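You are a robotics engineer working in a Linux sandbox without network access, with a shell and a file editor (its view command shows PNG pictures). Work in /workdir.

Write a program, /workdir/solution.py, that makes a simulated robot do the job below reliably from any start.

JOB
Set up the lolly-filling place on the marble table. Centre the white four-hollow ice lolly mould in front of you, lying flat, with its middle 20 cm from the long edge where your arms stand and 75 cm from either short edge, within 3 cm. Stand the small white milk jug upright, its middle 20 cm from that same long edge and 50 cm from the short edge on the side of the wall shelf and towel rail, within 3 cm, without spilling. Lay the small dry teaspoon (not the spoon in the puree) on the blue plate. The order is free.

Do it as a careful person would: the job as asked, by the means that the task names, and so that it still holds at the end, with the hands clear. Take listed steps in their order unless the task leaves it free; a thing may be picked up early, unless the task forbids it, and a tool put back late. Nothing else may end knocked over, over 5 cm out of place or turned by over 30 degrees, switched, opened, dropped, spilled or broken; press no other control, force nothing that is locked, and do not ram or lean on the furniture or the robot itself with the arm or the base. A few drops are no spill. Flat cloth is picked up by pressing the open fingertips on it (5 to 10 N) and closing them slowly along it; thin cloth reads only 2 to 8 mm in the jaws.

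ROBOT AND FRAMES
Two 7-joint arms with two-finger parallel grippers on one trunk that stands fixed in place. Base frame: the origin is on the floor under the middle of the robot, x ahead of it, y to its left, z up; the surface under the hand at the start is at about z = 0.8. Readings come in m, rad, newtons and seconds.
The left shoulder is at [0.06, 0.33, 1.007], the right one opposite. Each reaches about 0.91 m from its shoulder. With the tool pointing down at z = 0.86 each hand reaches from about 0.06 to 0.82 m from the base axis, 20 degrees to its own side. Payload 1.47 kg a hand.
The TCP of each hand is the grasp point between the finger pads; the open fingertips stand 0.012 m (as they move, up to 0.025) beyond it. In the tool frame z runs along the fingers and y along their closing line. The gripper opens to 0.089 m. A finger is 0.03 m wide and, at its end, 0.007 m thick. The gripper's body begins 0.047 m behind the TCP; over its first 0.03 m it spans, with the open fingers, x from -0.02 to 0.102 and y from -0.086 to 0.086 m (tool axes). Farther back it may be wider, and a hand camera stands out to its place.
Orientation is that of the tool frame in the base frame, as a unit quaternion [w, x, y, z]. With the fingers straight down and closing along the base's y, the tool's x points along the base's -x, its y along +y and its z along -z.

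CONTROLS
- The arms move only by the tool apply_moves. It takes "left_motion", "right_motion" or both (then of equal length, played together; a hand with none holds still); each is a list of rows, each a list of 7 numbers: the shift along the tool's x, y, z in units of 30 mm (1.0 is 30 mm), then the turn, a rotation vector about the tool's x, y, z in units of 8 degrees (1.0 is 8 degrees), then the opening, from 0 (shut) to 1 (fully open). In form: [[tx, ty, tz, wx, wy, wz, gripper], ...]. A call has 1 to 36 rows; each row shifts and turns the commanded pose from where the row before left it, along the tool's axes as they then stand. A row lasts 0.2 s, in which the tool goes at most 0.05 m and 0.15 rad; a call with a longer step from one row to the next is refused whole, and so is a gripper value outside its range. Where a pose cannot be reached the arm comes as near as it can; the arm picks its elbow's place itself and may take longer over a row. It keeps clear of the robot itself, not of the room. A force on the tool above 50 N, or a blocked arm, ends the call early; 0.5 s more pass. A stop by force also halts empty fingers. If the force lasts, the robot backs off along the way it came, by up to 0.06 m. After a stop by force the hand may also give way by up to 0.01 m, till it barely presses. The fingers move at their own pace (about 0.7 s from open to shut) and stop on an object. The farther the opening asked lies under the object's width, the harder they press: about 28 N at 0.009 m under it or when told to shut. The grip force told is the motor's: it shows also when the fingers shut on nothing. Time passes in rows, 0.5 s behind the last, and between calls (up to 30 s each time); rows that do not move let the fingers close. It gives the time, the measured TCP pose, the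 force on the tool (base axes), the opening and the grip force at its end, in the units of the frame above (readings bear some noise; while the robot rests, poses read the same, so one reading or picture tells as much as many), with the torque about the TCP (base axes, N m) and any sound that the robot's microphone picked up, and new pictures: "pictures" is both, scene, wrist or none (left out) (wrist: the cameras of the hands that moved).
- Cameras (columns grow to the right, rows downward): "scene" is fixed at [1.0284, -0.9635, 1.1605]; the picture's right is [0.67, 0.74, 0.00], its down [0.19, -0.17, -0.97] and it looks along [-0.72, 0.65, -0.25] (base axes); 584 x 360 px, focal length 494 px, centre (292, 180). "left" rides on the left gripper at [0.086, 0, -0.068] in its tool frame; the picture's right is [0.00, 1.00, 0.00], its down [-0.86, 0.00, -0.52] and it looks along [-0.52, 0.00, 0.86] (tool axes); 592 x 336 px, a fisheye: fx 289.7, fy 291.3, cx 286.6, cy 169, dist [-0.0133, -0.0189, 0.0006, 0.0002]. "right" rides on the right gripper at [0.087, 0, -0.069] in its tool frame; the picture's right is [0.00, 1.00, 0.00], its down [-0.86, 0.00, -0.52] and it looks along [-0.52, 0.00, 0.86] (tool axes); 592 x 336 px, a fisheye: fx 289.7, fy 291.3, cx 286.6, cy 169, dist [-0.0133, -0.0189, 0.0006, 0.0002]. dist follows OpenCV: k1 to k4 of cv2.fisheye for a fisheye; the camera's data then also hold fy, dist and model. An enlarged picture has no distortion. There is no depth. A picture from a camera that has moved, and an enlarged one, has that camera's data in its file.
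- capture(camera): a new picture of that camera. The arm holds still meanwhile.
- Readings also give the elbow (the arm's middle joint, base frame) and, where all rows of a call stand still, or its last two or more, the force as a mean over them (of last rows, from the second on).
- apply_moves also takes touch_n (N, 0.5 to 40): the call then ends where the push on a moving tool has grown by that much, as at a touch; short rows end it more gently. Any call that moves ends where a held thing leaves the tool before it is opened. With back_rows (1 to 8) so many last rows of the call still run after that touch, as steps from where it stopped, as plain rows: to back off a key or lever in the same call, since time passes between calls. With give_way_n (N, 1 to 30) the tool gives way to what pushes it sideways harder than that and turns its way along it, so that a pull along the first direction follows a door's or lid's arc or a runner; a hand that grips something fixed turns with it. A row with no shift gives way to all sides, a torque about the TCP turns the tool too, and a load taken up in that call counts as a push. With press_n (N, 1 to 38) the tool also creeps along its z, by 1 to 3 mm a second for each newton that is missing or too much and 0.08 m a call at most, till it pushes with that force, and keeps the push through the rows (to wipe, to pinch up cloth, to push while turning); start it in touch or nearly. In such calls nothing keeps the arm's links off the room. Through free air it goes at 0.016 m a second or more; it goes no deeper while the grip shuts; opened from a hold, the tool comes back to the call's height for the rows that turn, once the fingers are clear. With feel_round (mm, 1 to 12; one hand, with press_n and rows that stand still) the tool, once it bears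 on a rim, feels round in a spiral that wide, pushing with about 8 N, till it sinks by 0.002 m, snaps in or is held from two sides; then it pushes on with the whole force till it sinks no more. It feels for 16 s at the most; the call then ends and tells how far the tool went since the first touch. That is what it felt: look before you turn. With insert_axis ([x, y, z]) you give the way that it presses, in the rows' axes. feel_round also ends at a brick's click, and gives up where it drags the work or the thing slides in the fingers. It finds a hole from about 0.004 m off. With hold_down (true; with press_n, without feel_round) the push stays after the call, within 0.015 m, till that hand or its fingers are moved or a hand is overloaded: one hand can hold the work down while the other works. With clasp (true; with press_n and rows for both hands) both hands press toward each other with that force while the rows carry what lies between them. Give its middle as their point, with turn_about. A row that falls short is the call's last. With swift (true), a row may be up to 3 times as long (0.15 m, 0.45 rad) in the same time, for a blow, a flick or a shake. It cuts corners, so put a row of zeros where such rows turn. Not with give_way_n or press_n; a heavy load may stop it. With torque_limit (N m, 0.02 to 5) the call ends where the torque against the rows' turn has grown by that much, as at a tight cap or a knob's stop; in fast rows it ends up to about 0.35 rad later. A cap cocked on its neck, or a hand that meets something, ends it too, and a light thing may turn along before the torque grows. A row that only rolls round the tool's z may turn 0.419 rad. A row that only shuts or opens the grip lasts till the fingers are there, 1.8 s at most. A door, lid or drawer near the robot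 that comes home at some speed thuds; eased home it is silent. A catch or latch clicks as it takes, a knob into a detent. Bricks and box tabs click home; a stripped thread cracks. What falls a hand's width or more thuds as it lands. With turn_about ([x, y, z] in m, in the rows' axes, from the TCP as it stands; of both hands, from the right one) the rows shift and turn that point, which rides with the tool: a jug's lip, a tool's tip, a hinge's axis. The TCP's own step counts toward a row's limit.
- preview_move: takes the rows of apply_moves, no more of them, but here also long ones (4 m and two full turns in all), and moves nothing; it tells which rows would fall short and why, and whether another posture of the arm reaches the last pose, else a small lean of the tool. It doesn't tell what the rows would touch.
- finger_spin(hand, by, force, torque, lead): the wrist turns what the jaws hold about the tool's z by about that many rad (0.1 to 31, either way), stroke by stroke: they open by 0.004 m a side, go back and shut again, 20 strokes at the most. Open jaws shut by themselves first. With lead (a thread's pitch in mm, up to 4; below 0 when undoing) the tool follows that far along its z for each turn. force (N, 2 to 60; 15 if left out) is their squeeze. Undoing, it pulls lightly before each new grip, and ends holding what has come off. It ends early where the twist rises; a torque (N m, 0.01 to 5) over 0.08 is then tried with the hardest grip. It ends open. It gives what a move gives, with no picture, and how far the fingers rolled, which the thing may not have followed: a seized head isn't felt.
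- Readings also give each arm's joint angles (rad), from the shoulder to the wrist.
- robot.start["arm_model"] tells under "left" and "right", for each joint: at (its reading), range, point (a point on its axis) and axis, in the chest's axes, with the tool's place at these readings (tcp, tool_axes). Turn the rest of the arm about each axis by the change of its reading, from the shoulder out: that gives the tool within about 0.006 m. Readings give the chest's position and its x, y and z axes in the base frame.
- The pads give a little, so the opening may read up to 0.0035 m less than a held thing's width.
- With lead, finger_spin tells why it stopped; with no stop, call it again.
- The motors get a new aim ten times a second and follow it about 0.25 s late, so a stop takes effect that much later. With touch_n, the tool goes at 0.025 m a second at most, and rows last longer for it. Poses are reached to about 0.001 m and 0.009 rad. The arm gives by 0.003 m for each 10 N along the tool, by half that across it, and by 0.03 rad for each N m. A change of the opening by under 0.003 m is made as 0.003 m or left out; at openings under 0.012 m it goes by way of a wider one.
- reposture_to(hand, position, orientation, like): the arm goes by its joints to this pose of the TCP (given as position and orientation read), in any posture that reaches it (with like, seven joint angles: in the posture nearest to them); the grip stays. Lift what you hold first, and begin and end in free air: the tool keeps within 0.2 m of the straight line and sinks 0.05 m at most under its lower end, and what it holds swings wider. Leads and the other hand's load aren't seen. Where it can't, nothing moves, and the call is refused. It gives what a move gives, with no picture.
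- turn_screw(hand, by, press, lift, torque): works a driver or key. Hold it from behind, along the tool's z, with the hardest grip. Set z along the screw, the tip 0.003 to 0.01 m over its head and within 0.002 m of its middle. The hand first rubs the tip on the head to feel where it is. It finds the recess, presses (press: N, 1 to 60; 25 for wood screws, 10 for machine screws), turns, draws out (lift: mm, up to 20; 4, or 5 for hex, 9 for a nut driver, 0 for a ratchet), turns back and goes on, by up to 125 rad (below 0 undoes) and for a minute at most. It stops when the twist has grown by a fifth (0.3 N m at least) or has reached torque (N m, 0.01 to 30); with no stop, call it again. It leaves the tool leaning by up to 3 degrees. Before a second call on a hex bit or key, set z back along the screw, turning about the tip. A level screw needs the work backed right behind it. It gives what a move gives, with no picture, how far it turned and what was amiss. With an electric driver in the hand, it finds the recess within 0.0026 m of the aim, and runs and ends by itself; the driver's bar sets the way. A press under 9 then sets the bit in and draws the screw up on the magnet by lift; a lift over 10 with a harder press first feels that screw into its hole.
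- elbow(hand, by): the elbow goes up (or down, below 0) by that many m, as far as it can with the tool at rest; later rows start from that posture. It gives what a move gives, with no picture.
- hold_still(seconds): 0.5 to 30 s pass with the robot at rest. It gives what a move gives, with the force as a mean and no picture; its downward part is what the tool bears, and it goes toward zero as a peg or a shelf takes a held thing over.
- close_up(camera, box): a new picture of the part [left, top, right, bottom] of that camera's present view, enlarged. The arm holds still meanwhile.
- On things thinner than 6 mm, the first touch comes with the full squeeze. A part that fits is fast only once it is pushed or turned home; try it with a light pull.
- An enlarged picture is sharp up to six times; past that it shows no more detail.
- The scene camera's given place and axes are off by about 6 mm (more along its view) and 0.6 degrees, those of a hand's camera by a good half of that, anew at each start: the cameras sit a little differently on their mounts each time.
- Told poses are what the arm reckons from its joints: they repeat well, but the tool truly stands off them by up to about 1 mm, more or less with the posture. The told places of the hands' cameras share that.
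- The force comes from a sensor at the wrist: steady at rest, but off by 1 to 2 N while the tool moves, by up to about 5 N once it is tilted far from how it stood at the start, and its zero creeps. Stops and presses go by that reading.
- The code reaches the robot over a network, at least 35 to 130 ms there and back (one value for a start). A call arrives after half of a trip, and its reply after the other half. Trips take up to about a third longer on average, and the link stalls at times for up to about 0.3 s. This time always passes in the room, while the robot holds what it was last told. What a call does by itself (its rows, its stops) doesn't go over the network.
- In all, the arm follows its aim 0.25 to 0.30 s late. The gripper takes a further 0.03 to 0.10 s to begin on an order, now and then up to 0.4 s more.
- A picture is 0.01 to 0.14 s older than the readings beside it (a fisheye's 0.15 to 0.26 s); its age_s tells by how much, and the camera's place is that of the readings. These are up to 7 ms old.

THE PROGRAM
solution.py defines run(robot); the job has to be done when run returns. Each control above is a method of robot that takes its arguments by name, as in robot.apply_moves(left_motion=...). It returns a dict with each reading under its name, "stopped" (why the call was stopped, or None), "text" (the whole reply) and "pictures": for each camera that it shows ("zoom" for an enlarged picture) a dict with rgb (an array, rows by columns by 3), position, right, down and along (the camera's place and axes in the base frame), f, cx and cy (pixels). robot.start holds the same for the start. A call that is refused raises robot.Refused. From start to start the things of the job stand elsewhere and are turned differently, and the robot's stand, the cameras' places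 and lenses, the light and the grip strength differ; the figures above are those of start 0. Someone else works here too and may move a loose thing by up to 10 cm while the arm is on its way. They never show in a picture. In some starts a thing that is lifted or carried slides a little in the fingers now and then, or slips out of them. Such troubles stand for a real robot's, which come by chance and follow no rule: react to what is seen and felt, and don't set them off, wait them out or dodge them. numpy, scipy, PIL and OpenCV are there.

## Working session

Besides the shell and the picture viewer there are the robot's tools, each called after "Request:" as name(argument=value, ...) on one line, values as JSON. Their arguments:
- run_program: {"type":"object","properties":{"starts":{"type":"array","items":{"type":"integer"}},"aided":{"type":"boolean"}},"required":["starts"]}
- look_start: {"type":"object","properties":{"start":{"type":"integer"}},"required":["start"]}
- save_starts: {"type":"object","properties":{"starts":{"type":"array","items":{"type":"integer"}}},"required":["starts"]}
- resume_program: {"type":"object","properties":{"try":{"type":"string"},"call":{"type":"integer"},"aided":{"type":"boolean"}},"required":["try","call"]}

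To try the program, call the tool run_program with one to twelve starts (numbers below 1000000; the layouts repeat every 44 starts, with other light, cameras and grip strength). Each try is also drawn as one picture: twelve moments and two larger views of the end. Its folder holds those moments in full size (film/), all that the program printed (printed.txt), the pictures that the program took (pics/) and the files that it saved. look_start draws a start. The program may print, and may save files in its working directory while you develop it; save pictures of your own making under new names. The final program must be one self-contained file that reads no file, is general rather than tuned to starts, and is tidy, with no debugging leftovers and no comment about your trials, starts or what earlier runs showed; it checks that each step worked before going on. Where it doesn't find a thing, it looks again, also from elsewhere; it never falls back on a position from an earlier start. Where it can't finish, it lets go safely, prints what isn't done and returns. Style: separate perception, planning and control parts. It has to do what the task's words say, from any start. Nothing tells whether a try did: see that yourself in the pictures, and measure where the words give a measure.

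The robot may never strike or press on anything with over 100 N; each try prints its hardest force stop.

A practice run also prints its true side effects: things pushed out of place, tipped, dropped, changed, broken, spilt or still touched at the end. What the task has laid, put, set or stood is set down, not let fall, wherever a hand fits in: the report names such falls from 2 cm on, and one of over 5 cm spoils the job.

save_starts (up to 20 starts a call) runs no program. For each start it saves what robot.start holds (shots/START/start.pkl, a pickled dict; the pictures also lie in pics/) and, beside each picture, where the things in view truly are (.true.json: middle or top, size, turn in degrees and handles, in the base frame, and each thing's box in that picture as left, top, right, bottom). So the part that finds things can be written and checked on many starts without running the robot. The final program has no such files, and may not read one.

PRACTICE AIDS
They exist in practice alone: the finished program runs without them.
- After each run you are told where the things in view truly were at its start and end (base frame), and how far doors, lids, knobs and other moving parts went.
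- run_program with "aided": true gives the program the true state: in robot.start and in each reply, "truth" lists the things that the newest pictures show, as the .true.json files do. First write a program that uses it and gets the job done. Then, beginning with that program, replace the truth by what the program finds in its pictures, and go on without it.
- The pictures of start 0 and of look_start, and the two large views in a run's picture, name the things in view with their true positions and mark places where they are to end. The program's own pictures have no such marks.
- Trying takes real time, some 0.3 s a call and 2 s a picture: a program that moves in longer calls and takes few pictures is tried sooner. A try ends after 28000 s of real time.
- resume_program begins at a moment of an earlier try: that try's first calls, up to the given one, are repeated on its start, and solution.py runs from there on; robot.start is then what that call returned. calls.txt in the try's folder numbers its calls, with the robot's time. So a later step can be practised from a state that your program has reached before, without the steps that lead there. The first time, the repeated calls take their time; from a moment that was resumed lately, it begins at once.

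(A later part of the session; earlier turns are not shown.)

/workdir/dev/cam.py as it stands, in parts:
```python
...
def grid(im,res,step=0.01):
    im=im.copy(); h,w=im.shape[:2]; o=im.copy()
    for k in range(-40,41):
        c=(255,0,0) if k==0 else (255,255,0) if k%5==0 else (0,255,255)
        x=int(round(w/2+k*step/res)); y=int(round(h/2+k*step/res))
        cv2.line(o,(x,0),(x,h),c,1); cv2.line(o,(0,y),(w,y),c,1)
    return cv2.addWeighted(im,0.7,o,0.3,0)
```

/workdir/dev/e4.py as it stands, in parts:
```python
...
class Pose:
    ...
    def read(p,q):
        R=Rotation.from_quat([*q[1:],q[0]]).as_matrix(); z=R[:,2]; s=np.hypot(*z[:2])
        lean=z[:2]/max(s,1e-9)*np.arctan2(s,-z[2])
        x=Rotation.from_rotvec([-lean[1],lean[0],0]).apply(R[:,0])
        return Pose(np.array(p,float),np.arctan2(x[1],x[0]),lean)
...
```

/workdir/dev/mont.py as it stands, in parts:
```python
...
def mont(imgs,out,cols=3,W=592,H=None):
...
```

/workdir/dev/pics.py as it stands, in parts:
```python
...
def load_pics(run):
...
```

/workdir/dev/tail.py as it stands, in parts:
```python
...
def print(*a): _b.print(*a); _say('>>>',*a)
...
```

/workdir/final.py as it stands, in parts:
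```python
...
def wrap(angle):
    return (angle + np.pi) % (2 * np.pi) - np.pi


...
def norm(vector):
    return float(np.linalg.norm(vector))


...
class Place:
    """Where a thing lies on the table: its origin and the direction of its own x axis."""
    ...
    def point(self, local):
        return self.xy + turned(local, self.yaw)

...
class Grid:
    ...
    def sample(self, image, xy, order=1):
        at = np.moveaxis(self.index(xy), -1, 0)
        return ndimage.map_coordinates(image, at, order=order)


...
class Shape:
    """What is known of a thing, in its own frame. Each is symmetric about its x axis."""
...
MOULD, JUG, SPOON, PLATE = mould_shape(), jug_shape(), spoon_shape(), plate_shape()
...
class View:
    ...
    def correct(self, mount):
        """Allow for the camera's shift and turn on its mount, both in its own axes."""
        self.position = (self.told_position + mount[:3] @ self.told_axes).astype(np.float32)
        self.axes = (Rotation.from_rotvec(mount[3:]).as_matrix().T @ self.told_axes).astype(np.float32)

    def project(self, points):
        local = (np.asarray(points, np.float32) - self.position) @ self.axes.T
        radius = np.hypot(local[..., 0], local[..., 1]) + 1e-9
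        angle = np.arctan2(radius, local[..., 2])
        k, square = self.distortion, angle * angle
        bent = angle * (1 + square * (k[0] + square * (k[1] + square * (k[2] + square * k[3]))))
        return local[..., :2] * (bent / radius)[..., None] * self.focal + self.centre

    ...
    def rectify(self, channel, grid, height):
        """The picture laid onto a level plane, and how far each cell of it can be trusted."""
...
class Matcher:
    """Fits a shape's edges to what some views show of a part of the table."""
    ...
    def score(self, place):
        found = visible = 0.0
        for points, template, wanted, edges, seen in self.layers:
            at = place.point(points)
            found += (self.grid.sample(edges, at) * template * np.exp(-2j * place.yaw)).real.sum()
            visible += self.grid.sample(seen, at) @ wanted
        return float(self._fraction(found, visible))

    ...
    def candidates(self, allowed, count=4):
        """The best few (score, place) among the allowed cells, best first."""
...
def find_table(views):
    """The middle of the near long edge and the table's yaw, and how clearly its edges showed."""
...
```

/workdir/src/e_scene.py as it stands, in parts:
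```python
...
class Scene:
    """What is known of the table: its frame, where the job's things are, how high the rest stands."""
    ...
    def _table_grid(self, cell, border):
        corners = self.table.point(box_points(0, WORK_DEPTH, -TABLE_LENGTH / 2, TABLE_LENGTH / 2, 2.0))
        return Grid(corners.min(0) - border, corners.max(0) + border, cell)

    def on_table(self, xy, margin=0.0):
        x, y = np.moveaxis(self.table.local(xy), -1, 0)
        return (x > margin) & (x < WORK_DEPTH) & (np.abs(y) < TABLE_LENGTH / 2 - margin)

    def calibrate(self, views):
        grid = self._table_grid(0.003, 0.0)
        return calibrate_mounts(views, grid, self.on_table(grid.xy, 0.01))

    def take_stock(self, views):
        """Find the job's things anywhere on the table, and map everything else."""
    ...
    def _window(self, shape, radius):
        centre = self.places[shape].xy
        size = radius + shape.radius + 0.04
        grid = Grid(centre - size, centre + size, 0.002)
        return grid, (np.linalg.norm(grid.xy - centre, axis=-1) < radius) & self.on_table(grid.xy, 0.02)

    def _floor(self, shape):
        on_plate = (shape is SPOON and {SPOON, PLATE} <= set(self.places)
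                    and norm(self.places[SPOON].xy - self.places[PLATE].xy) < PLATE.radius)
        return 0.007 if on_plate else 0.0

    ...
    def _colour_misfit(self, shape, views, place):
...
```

```bash
cd /workdir && ls runs runs/015_start98 && cat runs/015_start98/printed.txt | head -60 && cat dev/x_perturb.py dev/tail.py dev/pics.py dev/build.sh
```

```text
runs:
003_start0
004_start0
005_start1
005_start10
005_start2
005_start23
005_start28
005_start5
006_start12
006_start13
006_start21
006_start3
006_start6
006_start7
007_start3
008_start5
009_start0
009_start10
009_start12
009_start2
009_start21
009_start23
010_start1
010_start10
010_start13
010_start4
010_start6
010_start7
010_start8
010_start9
011_start4
011_start8
012_start6
012_start8
013_start11
013_start14
013_start15
013_start16
013_start17
013_start18
013_start19
013_start20
013_start22
013_start24
013_start25
013_start26
014_start45
014_start46
014_start54
014_start65
014_start74
014_start75
015_start49
015_start50
015_start57
015_start67
015_start89
015_start98

runs/015_start98:
calls.txt
film
film.png
pics
printed.txt
solution.py
trace.txt
perturb teaspoon [ 0.7491 -0.2993] -> [ 0.8064 -0.2337] -91
teaspoon: it does not show where it was
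teaspoon: not made out from above, looking from other sides
perturb mould [ 0.7182 -0.1375] -> [ 0.7026 -0.2271] -41
REAL RUN
teaspoon: it slipped out of the fingers
teaspoon: not made out from above, looking from other sides
teaspoon: not made out from above, looking from other sides
teaspoon: the jaws closed to 0 mm, which is not its width
teaspoon: not made out from above, looking from other sides
teaspoon: it does not show where it was
teaspoon: not made out from above, looking from other sides
teaspoon: it does not show where it was
teaspoon: not made out from above, looking from other sides
teaspoon: the jaws closed to 0 mm, which is not its width
teaspoon: the jaws closed to 0 mm, which is not its width
teaspoon: the jaws closed to 0 mm, which is not its width
teaspoon: the jaws closed to 0 mm, which is not its width
teaspoon: the jaws closed to 0 mm, which is not its width
teaspoon: the jaws closed to 0 mm, which is not its width
jug: the carry was stopped short
jug: the carry was stopped short
['the teaspoon is not on the blue plate']

_run=run
def run(robot):
    job=Job(robot); job.survey(); S=job.scene; rng=np.random.default_rng()
    for shape in (SPOON,MOULD):
        job.aim(shape); src=S.places[shape]; G=None
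        for _ in range(300):
            a=rng.uniform(-np.pi,np.pi) if rng.random()<0.4 else rng.uniform(-1.2,0.9)
            tgt=Place(src.xy+rng.uniform(0.08,0.105)*unit(a),src.yaw+rng.uniform(-.3,.3))
            if S.grid.sample(S.heights(shape),tgt.point(shape.footprint),0).max()>0.012: continue
            S.places[shape]=tgt; opts=sorted(grasp_options(S,shape,Counter()),key=lambda g:g.cost); S.places[shape]=src
            if not opts: print('NO GRASP at',shape.name,S.table.local(tgt.xy),np.degrees(tgt.yaw))
            opts=[g for g in opts if g.floor==0 and within_reach(g.side,g.pose.carried(tgt,src)) and intrusion(S,S.heights(shape),hand_points(g.pose.carried(tgt,src),HANDLING[shape].opening))<0.012]
            if opts: G=opts[0]; break
        if G is None: continue
        g=replace(G,pose=G.pose.carried(tgt,src)); arm=job.arm_alone(g.side); arm.travel(g.pose.raised(HOVER),HANDLING[shape].opening)
        print('perturb',shape.name,src.xy,'->',tgt.xy,round(np.degrees(tgt.yaw)))
        job.bring(shape,Transfer(g,[(src,0.012),(tgt,0.012)],False,0))
    job.park(*SIDES); print('REAL RUN'); _say('REAL')
    new=Job(robot)
    for s in SIDES: new.arms[s].reply=job.arms[s].reply
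    new.work(); new.park(*SIDES); print(new.undone())


# ---- dev tracing ----
import time as _t
_OUT=open('trace.txt','w')
def _say(*a): __builtins__['print'](*a,file=_OUT,flush=True) if isinstance(__builtins__,dict) else __builtins__.print(*a,file=_OUT,flush=True)
import builtins as _b
def print(*a): _b.print(*a); _say('>>>',*a)
np.set_printoptions(suppress=True,precision=4)
def _wrap(cls,name,f):
    old=getattr(cls,name)
    def new(s,*a,**k):
        r=old(s,*a,**k); f(s,r,*a,**k); return r
    setattr(cls,name,new)
_wrap(Arm,'follow',lambda s,r,poses,speed,touch=None:_say(s.side,'to',np.round(poses[-1].p,4),'v',speed,'t',touch,'err',s.pose.p-poses[-1].p,(r or '')[:60],s.reading('ft_force'),s.reading('opening'),'q7',s.reading('joint angles')[6],'elb',s.reading('elbow')[2],s.reply['clock'],s.reply.get('sound','')))
_wrap(Arm,'grip',lambda s,r,w:_say('grip',w,r,s.reading('ft_force')))
_N=[0]
def _lk(s,r): _N[0]+=1; _say('  look',_N[0],s.side)
_wrap(Arm,'look',_lk)
_wrap(Scene,'_pick_match',lambda s,r,shape,views,*a:_say('  match',shape.name,len(views),r,shape in s.places and (round(float(s.scores[shape]),2),s.places[shape].xy,round(np.degrees(s.places[shape].yaw)))))
_wrap(Matcher,'candidates',lambda s,r,*a:_say('    cand',[(round(float(c[0]),2),np.round(c[1].xy,3).tolist(),round(np.degrees(c[1].yaw))) for c in r[:3]]))
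_wrap(Scene,'is_unmoved',lambda s,r,shape,v:_say('  unmoved',r))
_wrap(Job,'bring',lambda s,r,*a:_say('== end of go'))
_pt=plan_transfer
def plan_transfer(scene,shape,f):
    P=_pt(scene,shape,f)
    _say('PLAN',shape.name,P and (P.grasp.choice[:2],P.grasp.choice[2].xy,np.degrees(turned(P.grasp.pose.lean,-P.grasp.pose.heading)),'floor',P.grasp.floor,round(float(P.grasp.cost),2),P.final,round(float(P.cost),2),P.route[-1][0].xy,round(np.degrees(P.route[-1][0].yaw)),max(l for _,l in P.route)))
    return P
exec(open('/workdir/dev/data.py').read())
import json,os,re
np.set_printoptions(suppress=True,precision=4)
def load_pics(run):
    out=[]; op={}; opens=[]
    if os.path.exists(run+'/trace.txt'):
        for l in open(run+'/trace.txt'):
            m=re.match(r'(left|right) to .*\] ([\d.]+) q7',l)
            if m: op[m[1]]=float(m[2])
            m=re.match(r'  look \d+ (\w+)',l)
            if m: opens.append(op[m[1]])
    for k,f in enumerate([f for f in sorted(glob.glob(run+'/pics/*.json')) if not os.path.basename(f).startswith('000')]):
        p=json.load(open(f)); p['rgb']=cv2.imread(f[:-4]+'png')[...,::-1].copy(); side='left' if 'left' in f else 'right'
        C=np.array([p[k] for k in ('right','down','along')]).T; T=np.array([[0,1,0],[-0.857,0,-0.515],[-0.515,0,0.857]]).T
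        R=Rotation.from_matrix(C@np.linalg.inv(T)); q=R.as_quat()
        v=View(p,side,Pose.from_reading(np.array(p['position'])-R.apply([0.0865,0,-0.0685]),[q[3],*q[:3]]),opens[k] if k<len(opens) else 0.089,np.zeros(6)); v.rgb=p['rgb']; out.append(v)
    return out
cd /workdir
python3 - <<'PY'
import glob
parts=[open(f).read().strip('\n') for f in sorted(glob.glob('src/[a-h]_*.py'))]
open('final.py','w').write('\n\n\n'.join(parts)+'\n')
PY
cp final.py solution.py; for f in "$@"; do cat dev/$f.py >> solution.py; done; python3 -c "import ast;ast.parse(open('solution.py').read())"; wc -l solution.py
```

View /workdir/start0/pics/000_scene.png

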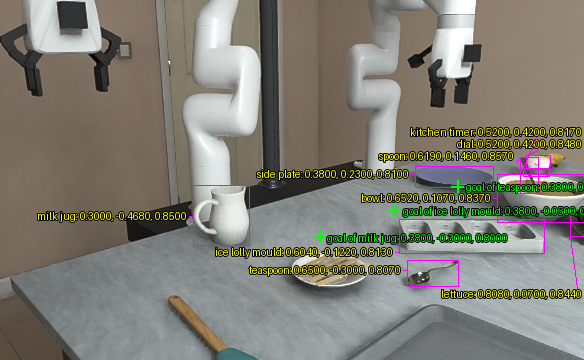

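```bash
cd /workdir && grep -n "REAL" runs/015_start98/trace.txt; sed -n '/^REAL/,$p' runs/015_start98/trace.txt | grep -v "^ *look" | cut -c1-230 | sed -n '14,75p'
```

```text
96:>>> REAL RUN
97:REAL
left to [0.61   0.31   1.0356] v 0.2 t None err [ 0.     -0.001  -0.0001]  [-0.2, 0.2, 0.0] 0.0888 q7 1.747 elb 1.276 215.6 
left to [0.3924 0.63   1.1567] v 0.2 t None err [ 0.0005  0.0003 -0.0008]  [0.4, 0.0, -0.1] 0.0888 q7 -0.709 elb 1.2971 220.2 
    cand [(0.95, [0.482, 0.229], 1), (0.7, [0.99, 0.349], -180), (0.44, [0.463, 0.24], 1)]
  match plate 12 True (0.95, array([0.4819, 0.2292]), 1)
    cand [(0.6, [0.7, -0.226], -41), (0.45, [0.661, -0.272], -41), (0.4, [0.74, -0.18], -41)]
  match mould 12 True (0.6, array([ 0.7004, -0.2263]), -41)
    cand [(0.66, [0.399, -0.451], -87), (0.42, [0.97, -0.041], -136), (0.41, [0.977, 0.423], -102)]
  match jug 12 True (0.66, array([ 0.3989, -0.4512]), -87)
    cand [(0.67, [0.742, -0.361], -90), (0.49, [0.729, -0.651], 169), (0.48, [1.012, 0.361], -47)]
  match teaspoon 12 True (0.67, array([ 0.7425, -0.3607]), -90)
PLAN teaspoon (('right', 3.141592653589793), (0.008, 0), array([-0., -3.]), 'floor', 0.0, 0.32, True, 4.04, array([0.4819, 0.2292]), -45, np.float64(0.036))
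left to [0.33 0.58 1.1 ] v 0.2 t None err [-0.0004  0.0005  0.    ]  [0.0, 0.2, 0.2] 0.0888 q7 0.098 elb 1.296 242.3 
right to [ 0.7412 -0.3687  0.9659] v 0.2 t None err [-0.0003 -0.0009  0.0002]  [-0.1, -0.5, 0.3] 0.0221 q7 -1.658 elb 1.1801 247.1 
    cand [(0.68, [0.743, -0.361], -88), (0.59, [0.703, -0.298], 46), (0.49, [0.66, -0.45], 92)]
  match teaspoon 1 True (0.68, array([ 0.7433, -0.361 ]), -88)
right to [ 0.7423 -0.3691  0.8859] v 0.08 t None err [-0.0007  0.0002 -0.0006]  [-0.4, -0.3, -0.5] 0.0221 q7 -1.695 elb 1.1727 250.1 
    cand [(0.76, [0.742, -0.36], -89), (0.59, [0.701, -0.299], 46)]
  unmoved True
right to [ 0.7423 -0.3691  0.8459] v 0.025 t 4.0 err [0.0003 0.0004 0.    ]  [-0.4, -0.3, -0.4] 0.0221 q7 -1.696 elb 1.167 253.4 
    cand [(0.66, [0.743, -0.362], -87), (0.51, [0.698, -0.303], 45)]
  unmoved True
right to [ 0.7426 -0.3687  0.8209] v 0.008 t 3.0 err [-0.0002 -0.0003  0.0053] stopped in row 14 (right hand): the force on the tool change [0.1, -0.4, 0.3] 0.0221 q7 -1.696 elb 1.1612 257.3 
right to [ 0.7424 -0.369   0.8272] v 0.01 t None err [-0.0002 -0.0002 -0.0003]  [-0.3, -0.3, 0.0] 0.0221 q7 -1.696 elb 1.1609 258.1 
grip 0.0 0.0065 [-0.2, -0.3, 0.1]
right to [ 0.7423 -0.3692  0.8619] v 0.03 t None err [0.0006 0.0004 0.0006]  [-0.4, -0.4, -0.6] 0.0065 q7 -1.693 elb 1.1699 262.6 
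right to [0.4867 0.2226 0.8559] v 0.1 t None err [ 0.1054 -0.6091  0.0063] stopped in row 10 (right hand): the held thing left the tool [-0.1, -0.2, 0.0] 0.0 q7 -1.443 elb 1.2699 265.3 
>>> teaspoon: it slipped out of the fingers
grip 0.022 0.0221 [-0.3, -0.1, 0.1]
right to [ 0.5922 -0.3865  0.9659] v 0.08 t None err [-0.0005  0.      0.0003]  [-0.1, -0.4, -0.4] 0.0221 q7 -1.428 elb 1.2861 269.8 
    cand [(0.51, [0.666, -0.337], 80), (0.5, [0.613, -0.316], -53), (0.49, [0.599, -0.304], 148)]
  match teaspoon 1 False (0.68, array([ 0.595 , -0.3791]), -105)
>>> teaspoon: not made out from above, looking from other sides
right to [ 0.595  -0.3791  1.03  ] v 0.2 t None err [ 0.0002  0.0003 -0.0003]  [-0.1, -0.7, -0.4] 0.0888 q7 1.255 elb 1.2831 275.9 
right to [ 0.595  -0.3791  1.03  ] v 0.2 t None err [-0.0002 -0.0004 -0.0001]  [-0.6, -0.3, -0.5] 0.0888 q7 -0.026 elb 1.283 279.4 
right to [ 0.595  -0.3791  1.03  ] v 0.2 t None err [ 0.0003 -0.      0.    ]  [0.0, -0.8, -0.6] 0.0888 q7 -1.318 elb 1.283 283.0 
    cand [(0.48, [0.652, -0.38], -102), (0.47, [0.654, -0.375], -102), (0.42, [0.684, -0.305], 60)]
  match teaspoon 3 True (0.44, array([ 0.6525, -0.3796]), -102)
== end of go
PLAN teaspoon (('right', 3.141592653589793), (-0.03, 0), array([0., 0.]), 'floor', 0.026, 1.19, True, 3.93, array([0.4819, 0.2292]), -12, np.float64(0.03600000000000002))
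right to [ 0.6589 -0.3503  0.965 ] v 0.2 t None err [0.0007 0.0001 0.0003]  [-1.1, -1.2, -0.3] 0.0216 q7 -1.417 elb 1.2481 286.2 
    cand [(0.59, [0.65, -0.383], -112), (0.51, [0.707, -0.3], 48), (0.5, [0.683, -0.313], 61)]
  match teaspoon 1 True (0.56, array([ 0.6504, -0.3833]), -112)
PLAN teaspoon (('right', 3.141592653589793), (-0.03, 0), array([0., 0.]), 'floor', 0.026, 1.18, False, 5.67, array([ 0.4704, -0.1433]), -82, np.float64(0.03600000000000002))
right to [ 0.6619 -0.3556  0.965 ] v 0.2 t None err [-0.0005 -0.0001 -0.0009]  [-0.1, -0.3, -0.1] 0.0216 q7 -1.257 elb 1.246 289.1 
    cand [(0.53, [0.649, -0.383], -100), (0.52, [0.701, -0.302], 46), (0.48, [0.657, -0.355], -124)]
  match teaspoon 1 False (0.56, array([ 0.6504, -0.3833]), -112)
>>> teaspoon: not made out from above, looking from other sides
right to [ 0.6504 -0.3833  1.03  ] v 0.2 t None err [-0.0001  0.0002  0.001 ]  [0.0, -0.4, -0.3] 0.0883 q7 1.183 elb 1.2508 294.8 
right to [ 0.6504 -0.3833  1.03  ] v 0.2 t None err [-0.0001  0.0006 -0.0008]  [-0.2, -0.4, -0.2] 0.0883 q7 -0.07 elb 1.2521 298.4 
right to [ 0.6504 -0.3833  1.03  ] v 0.2 t None err [ 0.     -0.0003  0.0007]  [-0.1, -0.7, 0.1] 0.0883 q7 -1.337 elb 1.2537 301.8 
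    cand [(0.45, [0.742, -0.233], -143), (0.43, [0.65, -0.379], -99), (0.39, [0.68, -0.305], 61)]
  match teaspoon 3 True (0.39, array([ 0.6496, -0.3787]), -99)
PLAN teaspoon (('right', 0.0), (-0.03, 0), array([0., 0.]), 'floor', 0.026, 1.2, True, 4.03, array([0.4819, 0.2292]), 21, np.float64(0.03600000000000002))
right to [ 0.6544 -0.3491  0.965 ] v 0.2 t None err [ 0.0002 -0.0001 -0.0013]  [-0.4, -0.4, 0.1] 0.0223 q7 1.543 elb 1.2453 309.0 
    cand [(0.59, [0.651, -0.374], -100), (0.48, [0.673, -0.323], 60), (0.46, [0.657, -0.348], 78)]
  match teaspoon 1 True (0.54, array([ 0.6512, -0.3741]), -100)
right to [ 0.6562 -0.3445  0.911 ] v 0.08 t None err [-0.0003 -0.0001 -0.0006]  [-0.3, -0.3, 0.1] 0.0223 q7 1.539 elb 1.2371 311.6 
    cand [(0.58, [0.652, -0.373], -100), (0.47, [0.604, -0.288], -48)]
  unmoved True
right to [ 0.6562 -0.3445  0.871 ] v 0.025 t 4.0 err [0.0006 0.0002 0.0005]  [-0.3, -0.3, -0.1] 0.0223 q7 1.524 elb 1.228 314.9 
    cand [(0.57, [0.65, -0.376], -103), (0.46, [0.656, -0.348], -100)]
  unmoved True
```

```bash
cd /workdir && grep -n -B12 -A14 "carry was stopped short" runs/015_start98/trace.txt | cut -c1-240 | head -90; grep -l "stopped short" runs/*/printed.txt
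```

```text
537-right to [ 0.4003 -0.4485  0.962 ] v 0.08 t None err [ 0.0003  0.0002 -0.0003]  [0.1, 0.2, -0.3] 0.0888 q7 1.37 elb 1.298 603.1 
538-  look 117 right
539-    cand [(0.64, [0.4, -0.451], -89), (0.33, [0.51, -0.425], -68)]
540-  unmoved True
541-right to [ 0.4003 -0.4485  0.932 ] v 0.025 t 4.0 err [ 0.0008  0.0002 -0.    ]  [0.3, -0.3, -0.3] 0.0888 q7 1.365 elb 1.3001 606.0 
542-  look 118 right
543-    cand [(0.54, [0.4, -0.451], -89), (0.36, [0.309, -0.542], 85)]
544-  unmoved True
545-right to [ 0.4003 -0.4485  0.887 ] v 0.02 t 4.0 err [-0.0004  0.0006  0.0013]  [0.7, 0.0, -0.4] 0.0888 q7 1.36 elb 1.303 610.2 
546-grip 0.05 0.0624 [1.4, 0.0, -0.5]
547-right to [ 0.4001 -0.4479  0.901 ] v 0.03 t None err [ 0.0004 -0.0003  0.0012]  [0.8, 1.3, 1.6] 0.0619 q7 1.361 elb 1.3021 614.1 
548-right to [ 0.4755 -0.2925  0.901 ] v 0.025 t 4.0 err [-0.0746 -0.1552  0.0011] stopped in row 4 (right hand): the force on the tool changed [0.5, -1.3, 2.3] 0.0619 q7 1.339 elb 1.3021 615.5 
549:>>> jug: the carry was stopped short
550-right to [ 0.4009 -0.4477  0.881 ] v 0.008 t 3.5 err [-0.0001  0.0002  0.0211] stopped in row 3 (right hand): the force on the tool changed [0.8, -0.3, 0.1] 0.0619 q7 1.332 elb 1.3021 616.7 
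551-grip 0.089 0.0888 [0.4, -0.2, -0.6]
552-right to [ 0.4001 -0.4466  1.027 ] v 0.08 t None err [ 0.0006 -0.0005  0.0002]  [0.1, -0.1, -0.5] 0.0888 q7 1.34 elb 1.295 621.6 
553-  look 119 right
554-    cand [(0.67, [0.399, -0.449], -87), (0.35, [0.399, -0.466], -85), (0.33, [0.348, -0.419], -62)]
555-  match jug 1 True (0.67, array([ 0.3994, -0.4487]), -87)
556-== end of go
557-PLAN jug (('right', 3.141592653589793), (0, 0), array([0., 0.]), 'floor', 0.0, 0.1, True, 0.3, array([ 0.4755, -0.2925]), -87, np.float64(0.014))
558-right to [ 0.3994 -0.4487  1.027 ] v 0.2 t None err [-0.      0.0002 -0.0006]  [0.7, 0.0, -0.2] 0.0888 q7 -1.592 elb 1.2721 629.0 
559-  look 120 right
560-    cand [(0.69, [0.402, -0.451], -88), (0.36, [0.398, -0.426], 141), (0.28, [0.346, -0.464], 52)]
561-  match jug 1 True (0.69, array([ 0.4024, -0.4505]), -88)
562-right to [ 0.4024 -0.4505  0.962 ] v 0.08 t None err [-0.0001  0.      0.0002]  [0.3, -0.3, 0.0] 0.0888 q7 -1.587 elb 1.276 631.8 
563-  look 121 right
564-    cand [(0.58, [0.403, -0.452], -88), (0.32, [0.4, -0.424], 71)]
565-  unmoved True
566-right to [ 0.4024 -0.4505  0.932 ] v 0.025 t 4.0 err [-0.0003 -0.0002  0.0004]  [0.4, 0.0, -0.4] 0.0888 q7 -1.583 elb 1.2801 634.9 
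567-  look 122 right
568-    cand [(0.43, [0.403, -0.453], -88), (0.36, [0.527, -0.403], 115)]
569-  unmoved True
570-right to [ 0.4024 -0.4505  0.887 ] v 0.02 t 4.0 err [ 0.0001  0.0002 -0.0003]  [0.3, 0.1, 0.1] 0.0888 q7 -1.59 elb 1.2861 639.0 
571-grip 0.05 0.0628 [-1.0, -0.4, -0.3]
572-right to [ 0.4022 -0.4505  0.901 ] v 0.03 t None err [ 0.0002  0.     -0.    ]  [0.1, -0.8, -4.3] 0.0628 q7 -1.585 elb 1.284 642.8 
573-right to [ 0.4755 -0.2925  0.901 ] v 0.025 t 4.0 err [-0.0433 -0.063   0.0004] stopped in row 6 (right hand): the force on the tool changed [0.3, 0.0, -3.9] 0.0616 q7 -1.447 elb 1.295 649.5 
574:>>> jug: the carry was stopped short
575-right to [ 0.4322 -0.3555  0.881 ] v 0.008 t 3.5 err [-0.0003 -0.0003  0.0096] stopped in row 9 (right hand): the force on the tool changed [0.6, -0.1, -3.0] 0.0616 q7 -1.456 elb 1.296 651.8 
576-grip 0.089 0.0888 [0.5, -0.2, -0.2]
577-right to [ 0.4319 -0.3558  1.027 ] v 0.08 t None err [-0.0004  0.0007  0.0009]  [0.4, -0.4, -0.1] 0.0888 q7 -1.424 elb 1.286 656.7 
578-  look 123 right
579-    cand [(0.67, [0.432, -0.355], -86), (0.47, [0.564, -0.393], -58), (0.43, [0.565, -0.378], -83)]
580-  match jug 1 True (0.67, array([ 0.4324, -0.3551]), -86)
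581-== end of go
582-PLAN jug (('right', 0.0), (0, 0), array([0., 0.]), 'floor', 0.0, 0.12, True, 0.2, array([ 0.4753, -0.2925]), -86, np.float64(0.014))
583-right to [ 0.4324 -0.3551  1.027 ] v 0.2 t None err [-0.0006  0.0001  0.0004]  [0.4, 0.0, -0.2] 0.0888 q7 1.491 elb 1.2988 664.1 
584-  look 124 right
585-    cand [(0.64, [0.432, -0.352], -87), (0.4, [0.306, -0.311], -83), (0.4, [0.433, -0.371], -87)]
586-  match jug 1 True (0.64, array([ 0.4319, -0.3523]), -87)
587-right to [ 0.4319 -0.3523  0.962 ] v 0.08 t None err [-0.0008 -0.0011 -0.0003]  [0.4, -0.2, 0.0] 0.0888 q7 1.518 elb 1.301 666.9 
588-  look 125 right
runs/009_start0/printed.txt
runs/009_start12/printed.txt
runs/009_start2/printed.txt
runs/009_start21/printed.txt
runs/010_start1/printed.txt
runs/010_start9/printed.txt
runs/015_start49/printed.txt
runs/015_start98/printed.txt
```

```bash
cd /workdir && bash dev/build.sh && cat dev/data.py dev/t14.py dev/stats.py && sed -n '/^REAL/,$p' runs/015_start98/trace.txt | grep -E "look|match|cand|PLAN|>>>" | cut -c1-170 | sed -n '60,200p'
```

```text
1263 solution.py
import sys,pickle,time,glob; sys.path.insert(0,'/workdir/dev')
from mont import mont
exec(''.join(open(f).read() for f in sorted(glob.glob('/workdir/src/[a-f]_*.py'))))
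NAMES={'milk jug':JUG,'ice lolly mould':MOULD,'teaspoon':SPOON,'side plate':PLATE}
def true_place(t):
    y=np.radians(t['yaw']); c=np.array(t['centre'][:2]); s=NAMES[t['name']]
    if s is MOULD: y+=np.pi/2
    return Place(c-s.middle*unit(y),wrap(y))
def load(run):
    L=pickle.load(open(run+'/log.pkl','rb')); out=[]
    for p in L:
        if 'fy' not in p: continue
        q=Rotation.from_matrix(p['tcp'][1]).as_quat()
        v=View(p,p['hand'],Pose.from_reading(p['tcp'][0],[q[3],*q[:3]]),p['opening'],np.zeros(6)); v.tag=p['tag']; v.rgb=p['rgb']; v.opening=p['opening']
        tt=p.get('truth') or []; tb=[t for t in tt if t['name']=='marble table']; v.truth={t['name']:t for t in tt if not(t['name']=='side plate' and t['centre'][0]>0.8)}; out.append(v)
    return out
RUNS=['/workdir/runs/006_start%d'%s for s in (3,6,7,12,13,21)]; OLD=['/workdir/runs/005_start%d'%s for s in (1,2,5,10,23,28)]
exec(open('/workdir/dev/pics.py').read())
import time,copy,sys
ims=[]
for run in sys.argv[1:]:
    V=load_pics('/workdir/runs/'+run)[:12]; T,c=find_table(V); Scene(T).calibrate(V); S=Scene(find_table(V)[0]); S.take_stock(V)
    tot=0;W=0
    for v in V:
        im,w=v.rectify('grey',S.grid,0); tot=tot+w*im; W=W+w
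    g=np.exp(tot/np.maximum(W,1e-3)); g=np.clip(g,0,255).astype(np.uint8); g=np.dstack([g]*3)
    H=S.clutter; col=cv2.applyColorMap(np.clip(H/0.06*255,0,255).astype(np.uint8),cv2.COLORMAP_JET)[...,::-1]
    g[H>0]=(0.3*g+0.7*col)[H>0]
    ims.append(g[::-1,::-1])
mont(ims,'v.png',2,800)
import re,sys,numpy as np,ast,collections
D=collections.defaultdict(list)
for run in sys.argv[1:]:
    phase=''
    for l in open(run+'/trace.txt'):
        if l.startswith('RESURVEY'): phase='re'
        if l.startswith('    cand'): cand=ast.literal_eval(l[9:])
        m=re.match(r'  match (\w+) (\d+) (\w+) (?:\(([\d.]+), array\(\[\s*([-\d.]+)\s*,\s*([-\d.]+)\s*\]\), (-?\d+))?',l)
        if m:
            if m[3]=='False': print(run,phase,l.strip(),cand); continue
            p=np.array([float(m[5]),float(m[6])])
            riv=max([c[0] for c in cand if np.linalg.norm(p-c[1])>0.012] or [0])
            D[(m[1],int(m[2]),phase)].append((float(m[4]),float(m[4])-riv,riv))
for k in sorted(D):
    a=np.array(D[k]); print(k,len(a),'score min/med',a[:,0].min(),np.median(a[:,0]).round(2),'margin min',a[:,1].min().round(2),'rival max',a[:,2].max())
    cand [(0.57, [0.65, -0.376], -103), (0.46, [0.656, -0.348], -100)]
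>>> teaspoon: the jaws closed to 0 mm, which is not its width
  look 51 right
    cand [(0.62, [0.657, -0.374], -90), (0.46, [0.66, -0.349], 84), (0.42, [0.703, -0.294], 48)]
  match teaspoon 1 True (0.57, array([ 0.6574, -0.374 ]), -90)
PLAN teaspoon (('right', 3.141592653589793), (-0.03, 0), array([0., 0.]), 'floor', 0.026, 1.2, True, 4.02, array([0.4819, 0.2292]), 0, np.float64(0.03600000000000002))
  look 52 right
    cand [(0.5, [0.663, -0.363], 84), (0.48, [0.634, -0.263], 135), (0.46, [0.666, -0.451], 76)]
  match teaspoon 1 False (0.57, array([ 0.6574, -0.374 ]), -90)
>>> teaspoon: not made out from above, looking from other sides
  look 53 right
  look 54 right
  look 55 right
    cand [(0.43, [0.741, -0.233], -142), (0.42, [0.652, -0.376], -96), (0.42, [0.652, -0.376], -96)]
  match teaspoon 3 True (0.37, array([ 0.6523, -0.3764]), -96)
  look 56 right
    cand [(0.56, [0.663, -0.364], 86), (0.48, [0.635, -0.266], 136)]
  look 57 right
    cand [(0.51, [0.702, -0.315], -128), (0.46, [0.637, -0.266], 133)]
>>> teaspoon: it does not show where it was
  look 58 right
    cand [(0.49, [0.661, -0.363], 84), (0.48, [0.633, -0.262], 135), (0.48, [0.71, -0.294], 48)]
  match teaspoon 1 False (0.37, array([ 0.652 , -0.3764]), -96)
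>>> teaspoon: not made out from above, looking from other sides
  look 59 right
  look 60 right
  look 61 right
    cand [(0.43, [0.742, -0.234], -144), (0.38, [0.652, -0.377], -96), (0.38, [0.682, -0.305], 64)]
  match teaspoon 3 True (0.38, array([ 0.7934, -0.4751]), 83)
PLAN teaspoon (('right', 0.0), (0.008, 0), array([ 10., -18.]), 'floor', 0.0, 2.51, True, 6.04, array([0.4819, 0.2292]), 53, np.float64(0.034999999999999996))
  look 62 right
    cand [(0.57, [0.814, -0.485], -96), (0.56, [0.814, -0.484], -98), (0.56, [0.814, -0.485], -98)]
  match teaspoon 1 True (0.57, array([ 0.8145, -0.4851]), -96)
PLAN teaspoon (('right', 3.141592653589793), (0.008, 0), array([ 10., -24.]), 'floor', 0.0, 3.74, True, 7.17, array([0.4819, 0.2292]), -126, np.float64(0.03))
  look 63 right
    cand [(0.52, [0.816, -0.487], -92), (0.52, [0.816, -0.487], -92), (0.44, [0.818, -0.508], -93)]
  match teaspoon 1 True (0.52, array([ 0.8158, -0.4871]), -92)
  look 64 right
    cand [(0.52, [0.873, -0.398], 9), (0.47, [0.894, -0.4], 15)]
  look 65 right
    cand [(0.52, [0.824, -0.496], -80), (0.5, [0.891, -0.402], 15)]
>>> teaspoon: it does not show where it was
  look 66 right
    cand [(0.55, [0.817, -0.49], -93), (0.55, [0.817, -0.49], -93), (0.48, [0.815, -0.504], -96)]
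  match teaspoon 1 True (0.55, array([ 0.8166, -0.4898]), -93)
PLAN teaspoon (('right', 0.0), (0.008, 0), array([-10.,  24.]), 'floor', 0.0, 3.68, True, 7.22, array([0.4819, 0.2292]), -3, np.float64(0.03))
  look 67 right
    cand [(0.45, [0.812, -0.489], 100), (0.43, [0.815, -0.506], -94), (0.38, [0.795, -0.486], 85)]
  match teaspoon 1 False (0.55, array([ 0.8166, -0.4898]), -93)
>>> teaspoon: not made out from above, looking from other sides
  look 68 right
  look 69 right
  look 70 right
    cand [(0.51, [0.728, -0.651], 170), (0.51, [0.728, -0.651], 170), (0.38, [0.678, -0.424], -104)]
  match teaspoon 3 True (0.51, array([ 0.7281, -0.6506]), 170)
PLAN teaspoon (('right', 3.141592653589793), (0.008, 0), array([15., -0.]), 'floor', 0.0, 0.61, True, 4.11, array([0.4819, 0.2292]), 170, np.float64(0.03))
  look 71 right
    cand [(0.53, [0.714, -0.659], -176), (0.52, [0.723, -0.702], 169), (0.51, [0.727, -0.705], 171)]
  match teaspoon 1 True (0.53, array([ 0.7143, -0.6587]), -176)
PLAN teaspoon (('right', 3.141592653589793), (0.008, 0), array([15., -0.]), 'floor', 0.0, 0.63, True, 4.05, array([0.4819, 0.2292]), -191, np.float64(0.03))
  look 72 right
    cand [(0.57, [0.726, -0.653], 172), (0.57, [0.726, -0.653], 172), (0.55, [0.73, -0.703], 172)]
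  match teaspoon 1 True (0.57, array([ 0.7261, -0.6533]), 172)
PLAN teaspoon (('right', 3.141592653589793), (0.008, 0), array([15., -0.]), 'floor', 0.0, 0.62, True, 4.18, array([0.4819, 0.2292]), 172, np.float64(0.03))
  look 73 right
    cand [(0.53, [0.723, -0.701], 169), (0.53, [0.723, -0.701], 169), (0.5, [0.73, -0.654], 171)]
  match teaspoon 1 True (0.53, array([ 0.7231, -0.7014]), 169)
PLAN teaspoon (('right', 3.141592653589793), (0.008, 0), array([20.,  0.]), 'floor', 0.0, 0.72, True, 4.45, array([0.4819, 0.2292]), 169, np.float64(0.03))
  look 74 right
    cand [(0.57, [0.729, -0.705], 173), (0.55, [0.731, -0.656], -179), (0.51, [0.591, -0.665], 0)]
  match teaspoon 1 True (0.57, array([ 0.7287, -0.7045]), 173)
  look 75 right
    cand [(0.51, [0.732, -0.707], 174), (0.48, [0.735, -0.657], 174)]
  look 76 right
    cand [(0.43, [0.824, -0.619], -80), (0.42, [0.734, -0.658], 175)]
>>> teaspoon: the jaws closed to 0 mm, which is not its width
  look 77 right
    cand [(0.54, [0.734, -0.655], -179), (0.54, [0.734, -0.655], -179), (0.5, [0.737, -0.706], 175)]
  match teaspoon 1 True (0.54, array([ 0.7337, -0.6552]), -179)
PLAN teaspoon (('right', 3.141592653589793), (0.008, 0), array([20.,  0.]), 'floor', 0.0, 0.97, True, 4.41, array([0.4819, 0.2292]), -194, np.float64(0.034999999999999996
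  look 78 right
    cand [(0.59, [0.728, -0.653], 172), (0.51, [0.621, -0.652], 165), (0.51, [0.616, -0.654], 168)]
  match teaspoon 1 True (0.59, array([ 0.7277, -0.6531]), 172)
PLAN teaspoon (('right', 3.141592653589793), (0.008, 0), array([15.,  0.]), 'floor', 0.0, 0.87, True, 4.32, array([0.4819, 0.2292]), 172, np.float64(0.03))
  look 79 right
    cand [(0.54, [0.723, -0.7], 170), (0.53, [0.724, -0.701], 168), (0.52, [0.729, -0.704], 172)]
  match teaspoon 1 True (0.54, array([ 0.7227, -0.6998]), 170)
PLAN teaspoon (('right', 3.141592653589793), (0.008, 0), array([20.,  0.]), 'floor', 0.0, 0.97, True, 4.56, array([0.4819, 0.2292]), 170, np.float64(0.03))
  look 80 right
    cand [(0.59, [0.729, -0.705], 174), (0.59, [0.73, -0.705], 174), (0.55, [0.731, -0.656], -178)]
  match teaspoon 1 True (0.59, array([ 0.7295, -0.7047]), 174)
  look 81 right
    cand [(0.54, [0.734, -0.707], 175), (0.48, [0.733, -0.655], 172)]
  look 82 right
    cand [(0.43, [0.734, -0.655], -178), (0.42, [0.727, -0.704], 172)]
>>> teaspoon: the jaws closed to 0 mm, which is not its width
  look 83 right
    cand [(0.54, [0.733, -0.655], -179), (0.54, [0.733, -0.655], -179), (0.52, [0.729, -0.705], 174)]
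  match teaspoon 1 True (0.54, array([ 0.7331, -0.6554]), -179)
PLAN teaspoon (('right', 3.141592653589793), (0.008, 0), array([15.,  0.]), 'floor', 0.0, 1.12, True, 4.62, array([0.4819, 0.2292]), -194, np.float64(0.034999999999999996
  look 84 right
    cand [(0.58, [0.727, -0.653], 173), (0.54, [0.734, -0.705], 172), (0.52, [0.619, -0.653], 164)]
  match teaspoon 1 True (0.58, array([ 0.7265, -0.6534]), 173)
PLAN teaspoon (('right', 3.141592653589793), (0.008, 0), array([15.,  0.]), 'floor', 0.0, 1.12, True, 4.58, array([0.4819, 0.2292]), 173, np.float64(0.03))
  look 85 right
    cand [(0.56, [0.723, -0.701], 171), (0.56, [0.723, -0.701], 170), (0.5, [0.728, -0.653], 172)]
  match teaspoon 1 True (0.56, array([ 0.7233, -0.7008]), 171)
PLAN teaspoon (('right', 3.141592653589793), (0.008, 0), array([20.,  0.]), 'floor', 0.0, 1.22, True, 4.88, array([0.4819, 0.2292]), 171, np.float64(0.03))
  look 86 right
    cand [(0.57, [0.728, -0.704], 173), (0.57, [0.732, -0.655], -179), (0.57, [0.731, -0.655], -179)]
  match teaspoon 1 True (0.57, array([ 0.7279, -0.7041]), 173)
  look 87 right
    cand [(0.52, [0.73, -0.705], 174), (0.49, [0.732, -0.655], 173)]
  look 88 right
    cand [(0.46, [0.824, -0.605], -80), (0.45, [0.821, -0.653], -96)]
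>>> teaspoon: the jaws closed to 0 mm, which is not its width
  look 89 right
    cand [(0.55, [0.733, -0.656], -178), (0.55, [0.733, -0.656], -178), (0.5, [0.735, -0.706], 176)]
  match teaspoon 1 True (0.55, array([ 0.7333, -0.6563]), -178)
PLAN teaspoon (('right', 3.141592653589793), (0.008, 0), array([20., -0.]), 'floor', 0.0, 1.47, True, 4.92, array([0.4819, 0.2292]), -193, np.float64(0.034999999999999996
  look 90 right
    cand [(0.6, [0.727, -0.654], 173), (0.6, [0.727, -0.654], 172), (0.53, [0.628, -0.654], 164)]
  match teaspoon 1 True (0.6, array([ 0.7275, -0.6539]), 173)
PLAN teaspoon (('right', 3.141592653589793), (0.008, 0), array([15., -0.]), 'floor', 0.0, 1.37, True, 4.85, array([0.4819, 0.2292]), 173, np.float64(0.03))
  look 91 right
    cand [(0.54, [0.723, -0.701], 170), (0.54, [0.723, -0.701], 170), (0.54, [0.723, -0.701], 170)]
  match teaspoon 1 True (0.54, array([ 0.7227, -0.7008]), 170)
PLAN teaspoon (('right', 3.141592653589793), (0.008, 0), array([20., -0.]), 'floor', 0.0, 1.47, True, 5.12, array([0.4819, 0.2292]), 170, np.float64(0.03))
  look 92 right
    cand [(0.58, [0.733, -0.655], -178), (0.57, [0.73, -0.705], 174), (0.57, [0.73, -0.705], 174)]
  match teaspoon 1 True (0.58, array([ 0.7329, -0.6555]), -178)
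PLAN teaspoon (('right', 3.141592653589793), (0.008, 0), array([15.,  0.]), 'floor', 0.0, 1.37, True, 4.88, array([0.4819, 0.2292]), -193, np.float64(0.034999999999999996
  look 93 right
    cand [(0.58, [0.726, -0.653], 174), (0.54, [0.73, -0.702], 172), (0.54, [0.62, -0.653], 165)]
  match teaspoon 1 True (0.58, array([ 0.7256, -0.6533]), 174)
PLAN teaspoon (('right', 3.141592653589793), (0.008, 0), array([15.,  0.]), 'floor', 0.0, 1.37, True, 4.87, array([0.4819, 0.2292]), 174, np.float64(0.03))
  look 94 right
    cand [(0.52, [0.724, -0.701], 171), (0.52, [0.724, -0.701], 171), (0.5, [0.728, -0.654], 172)]
  match teaspoon 1 True (0.52, array([ 0.7238, -0.7008]), 171)
PLAN teaspoon (('right', 3.141592653589793), (0.008, 0), array([20., -0.]), 'floor', 0.0, 1.47, True, 5.15, array([0.4819, 0.2292]), 171, np.float64(0.03))
  look 95 right
```

```bash
cd /workdir && cat > dev/t15.py <<'EOF'
exec(open('/workdir/dev/pics.py').read())
V=load_pics('/workdir/runs/015_start98')
S0=V[:12]; T,c=find_table(S0); M=Scene(T).calibrate(S0)
for v in V: v.correct(M[v.side])
S=Scene(find_table(S0)[0]); S.take_stock(S0)
def draw(v,place,shape=SPOON):
    im=v.rgb.copy()
    for h,p,n,w in shape.edges:
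        if w[0]>0:
            for q in v.project(np.c_[place.point(p),np.full(len(p),0.8+h)])[::3]: cv2.circle(im,tuple(np.int32(q)),0,(255,0,0))
    return im
ims=[draw(V[71],Place(np.array([.726,-.653]),np.radians(172))),draw(V[61],Place(np.array([.814,-.485]),np.radians(-96))),draw(V[50],Place(np.array([.657,-.374]),np.radians(-90)))]
tot=0;W=0
for v in S0:
    im,w=v.rectify('grey',S.grid,0); tot=tot+w*im; W=W+w
g=np.exp(tot/np.maximum(W,1e-3)); g=np.clip(g,0,255).astype(np.uint8); g=np.dstack([g]*3)
H=S.clutter; col=cv2.applyColorMap(np.clip(H/0.06*255,0,255).astype(np.uint8),cv2.COLORMAP_JET)[...,::-1]
g[H>0]=(0.3*g+0.7*col)[H>0]
ims.append(np.ascontiguousarray(g[::-1,::-1]))
mont(ims,'v.png',2,800)
EOF
python3 dev/t15.py
```

```text
(no output)
```

View /workdir/v.png

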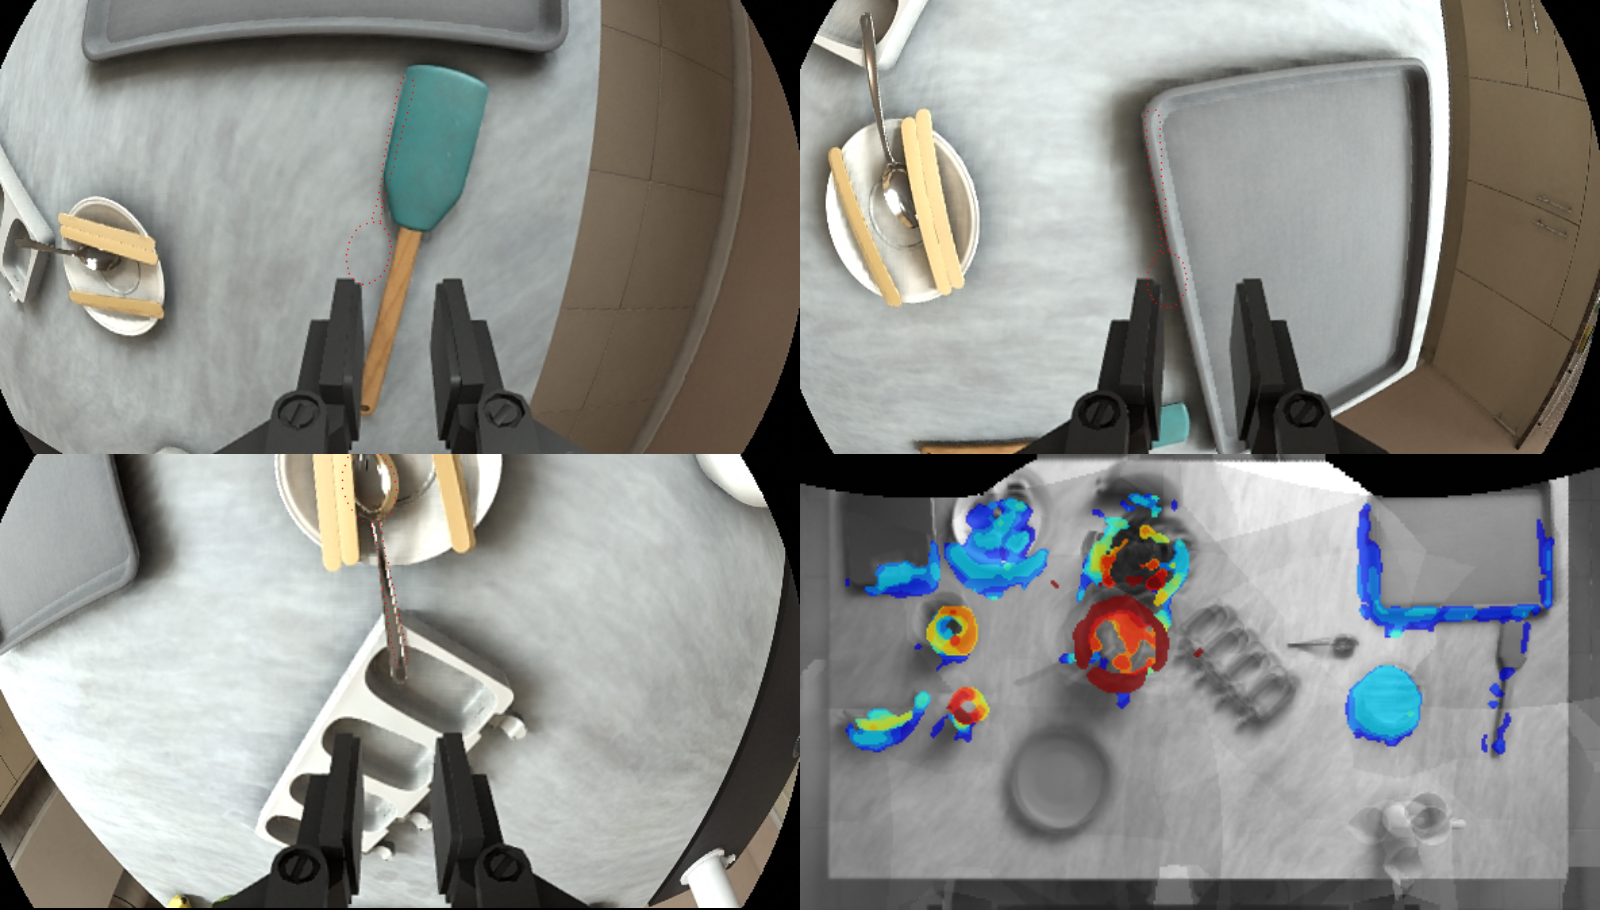

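```bash
cd /workdir && cat > dev/t16.py <<'EOF'
exec(open('/workdir/dev/pics.py').read())
import sys,pickle
BOWL=Shape('bowl',SPOON.edges[:1],SPOON.footprint,0.014,channels=SPOON.channels)
out=[]
for run in sys.argv[2:]:
    V=load_pics(run); S0=V[:12]; T,c=find_table(S0); M=Scene(T).calibrate(S0)
    for v in V: v.correct(M[v.side])
    S=Scene(find_table(S0)[0]); S.take_stock(S0)
    n=0
    for l in open(run+'/trace.txt'):
        m=re.match(r'  look (\d+)',l)
        if m: n=int(m[1])
        m=re.match(r'  match teaspoon (\d+) (\w+) \(([\d.]+), array\(\[\s*([-\d.]+)\s*,\s*([-\d.]+)\s*\]\), (-?\d+)',l)
        if m:
            k=int(m[1]); views=V[n-k:n]; P=Place(np.array([float(m[4]),float(m[5])]),np.radians(int(m[6])))
            S.places[SPOON]=P
            if k==12: grid=S._table_grid(0.0025,0.1); al=S.on_table(grid.xy,0.03)
            else: grid,al=S._window(SPOON,0.14)
            fl=S._floor(SPOON)
            A=Matcher(SPOON,views,grid,fl); B=Matcher(BOWL,views,grid,fl)
            for s,p in A.candidates(al,6):
                pts,tem,wan,ed,seen=B.layers[0]; at=p.point(pts)
                e=(grid.sample(ed,at)*tem*np.exp(-2j*p.yaw)).real/1.5; sn=grid.sample(seen,at)
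                out.append(dict(run=run,n=n,k=k,ok=m[2]=='True',s=s,b=B.score(p),e=e,sn=sn,xy=p.xy,yaw=p.yaw,d=norm(p.xy-P.xy),dy=abs(wrap(p.yaw-P.yaw)),fl=fl,col=S._colour_misfit(SPOON,views,p)))
    print(run,len(out),flush=True)
pickle.dump(out,open(sys.argv[1],'wb'))
EOF
export OMP_NUM_THREADS=1; (time python3 dev/t16.py /tmp/b1.pkl runs/010_* runs/014_* runs/015_start98 > /tmp/b1.txt 2>&1 &  python3 dev/t16.py /tmp/b2.pkl runs/013_* runs/015_start{49,50,57,67,89} > /tmp/b2.txt 2>&1; wait); tail -n3 /tmp/b1.txt /tmp/b2.txt
```

```text
==> /tmp/b1.txt <==
runs/014_start74 594
runs/014_start75 648
runs/015_start98 996

==> /tmp/b2.txt <==
runs/015_start57 570
runs/015_start67 624
runs/015_start89 666
real	7m29.830s
user	7m21.021s
sys	0m1.237s
```

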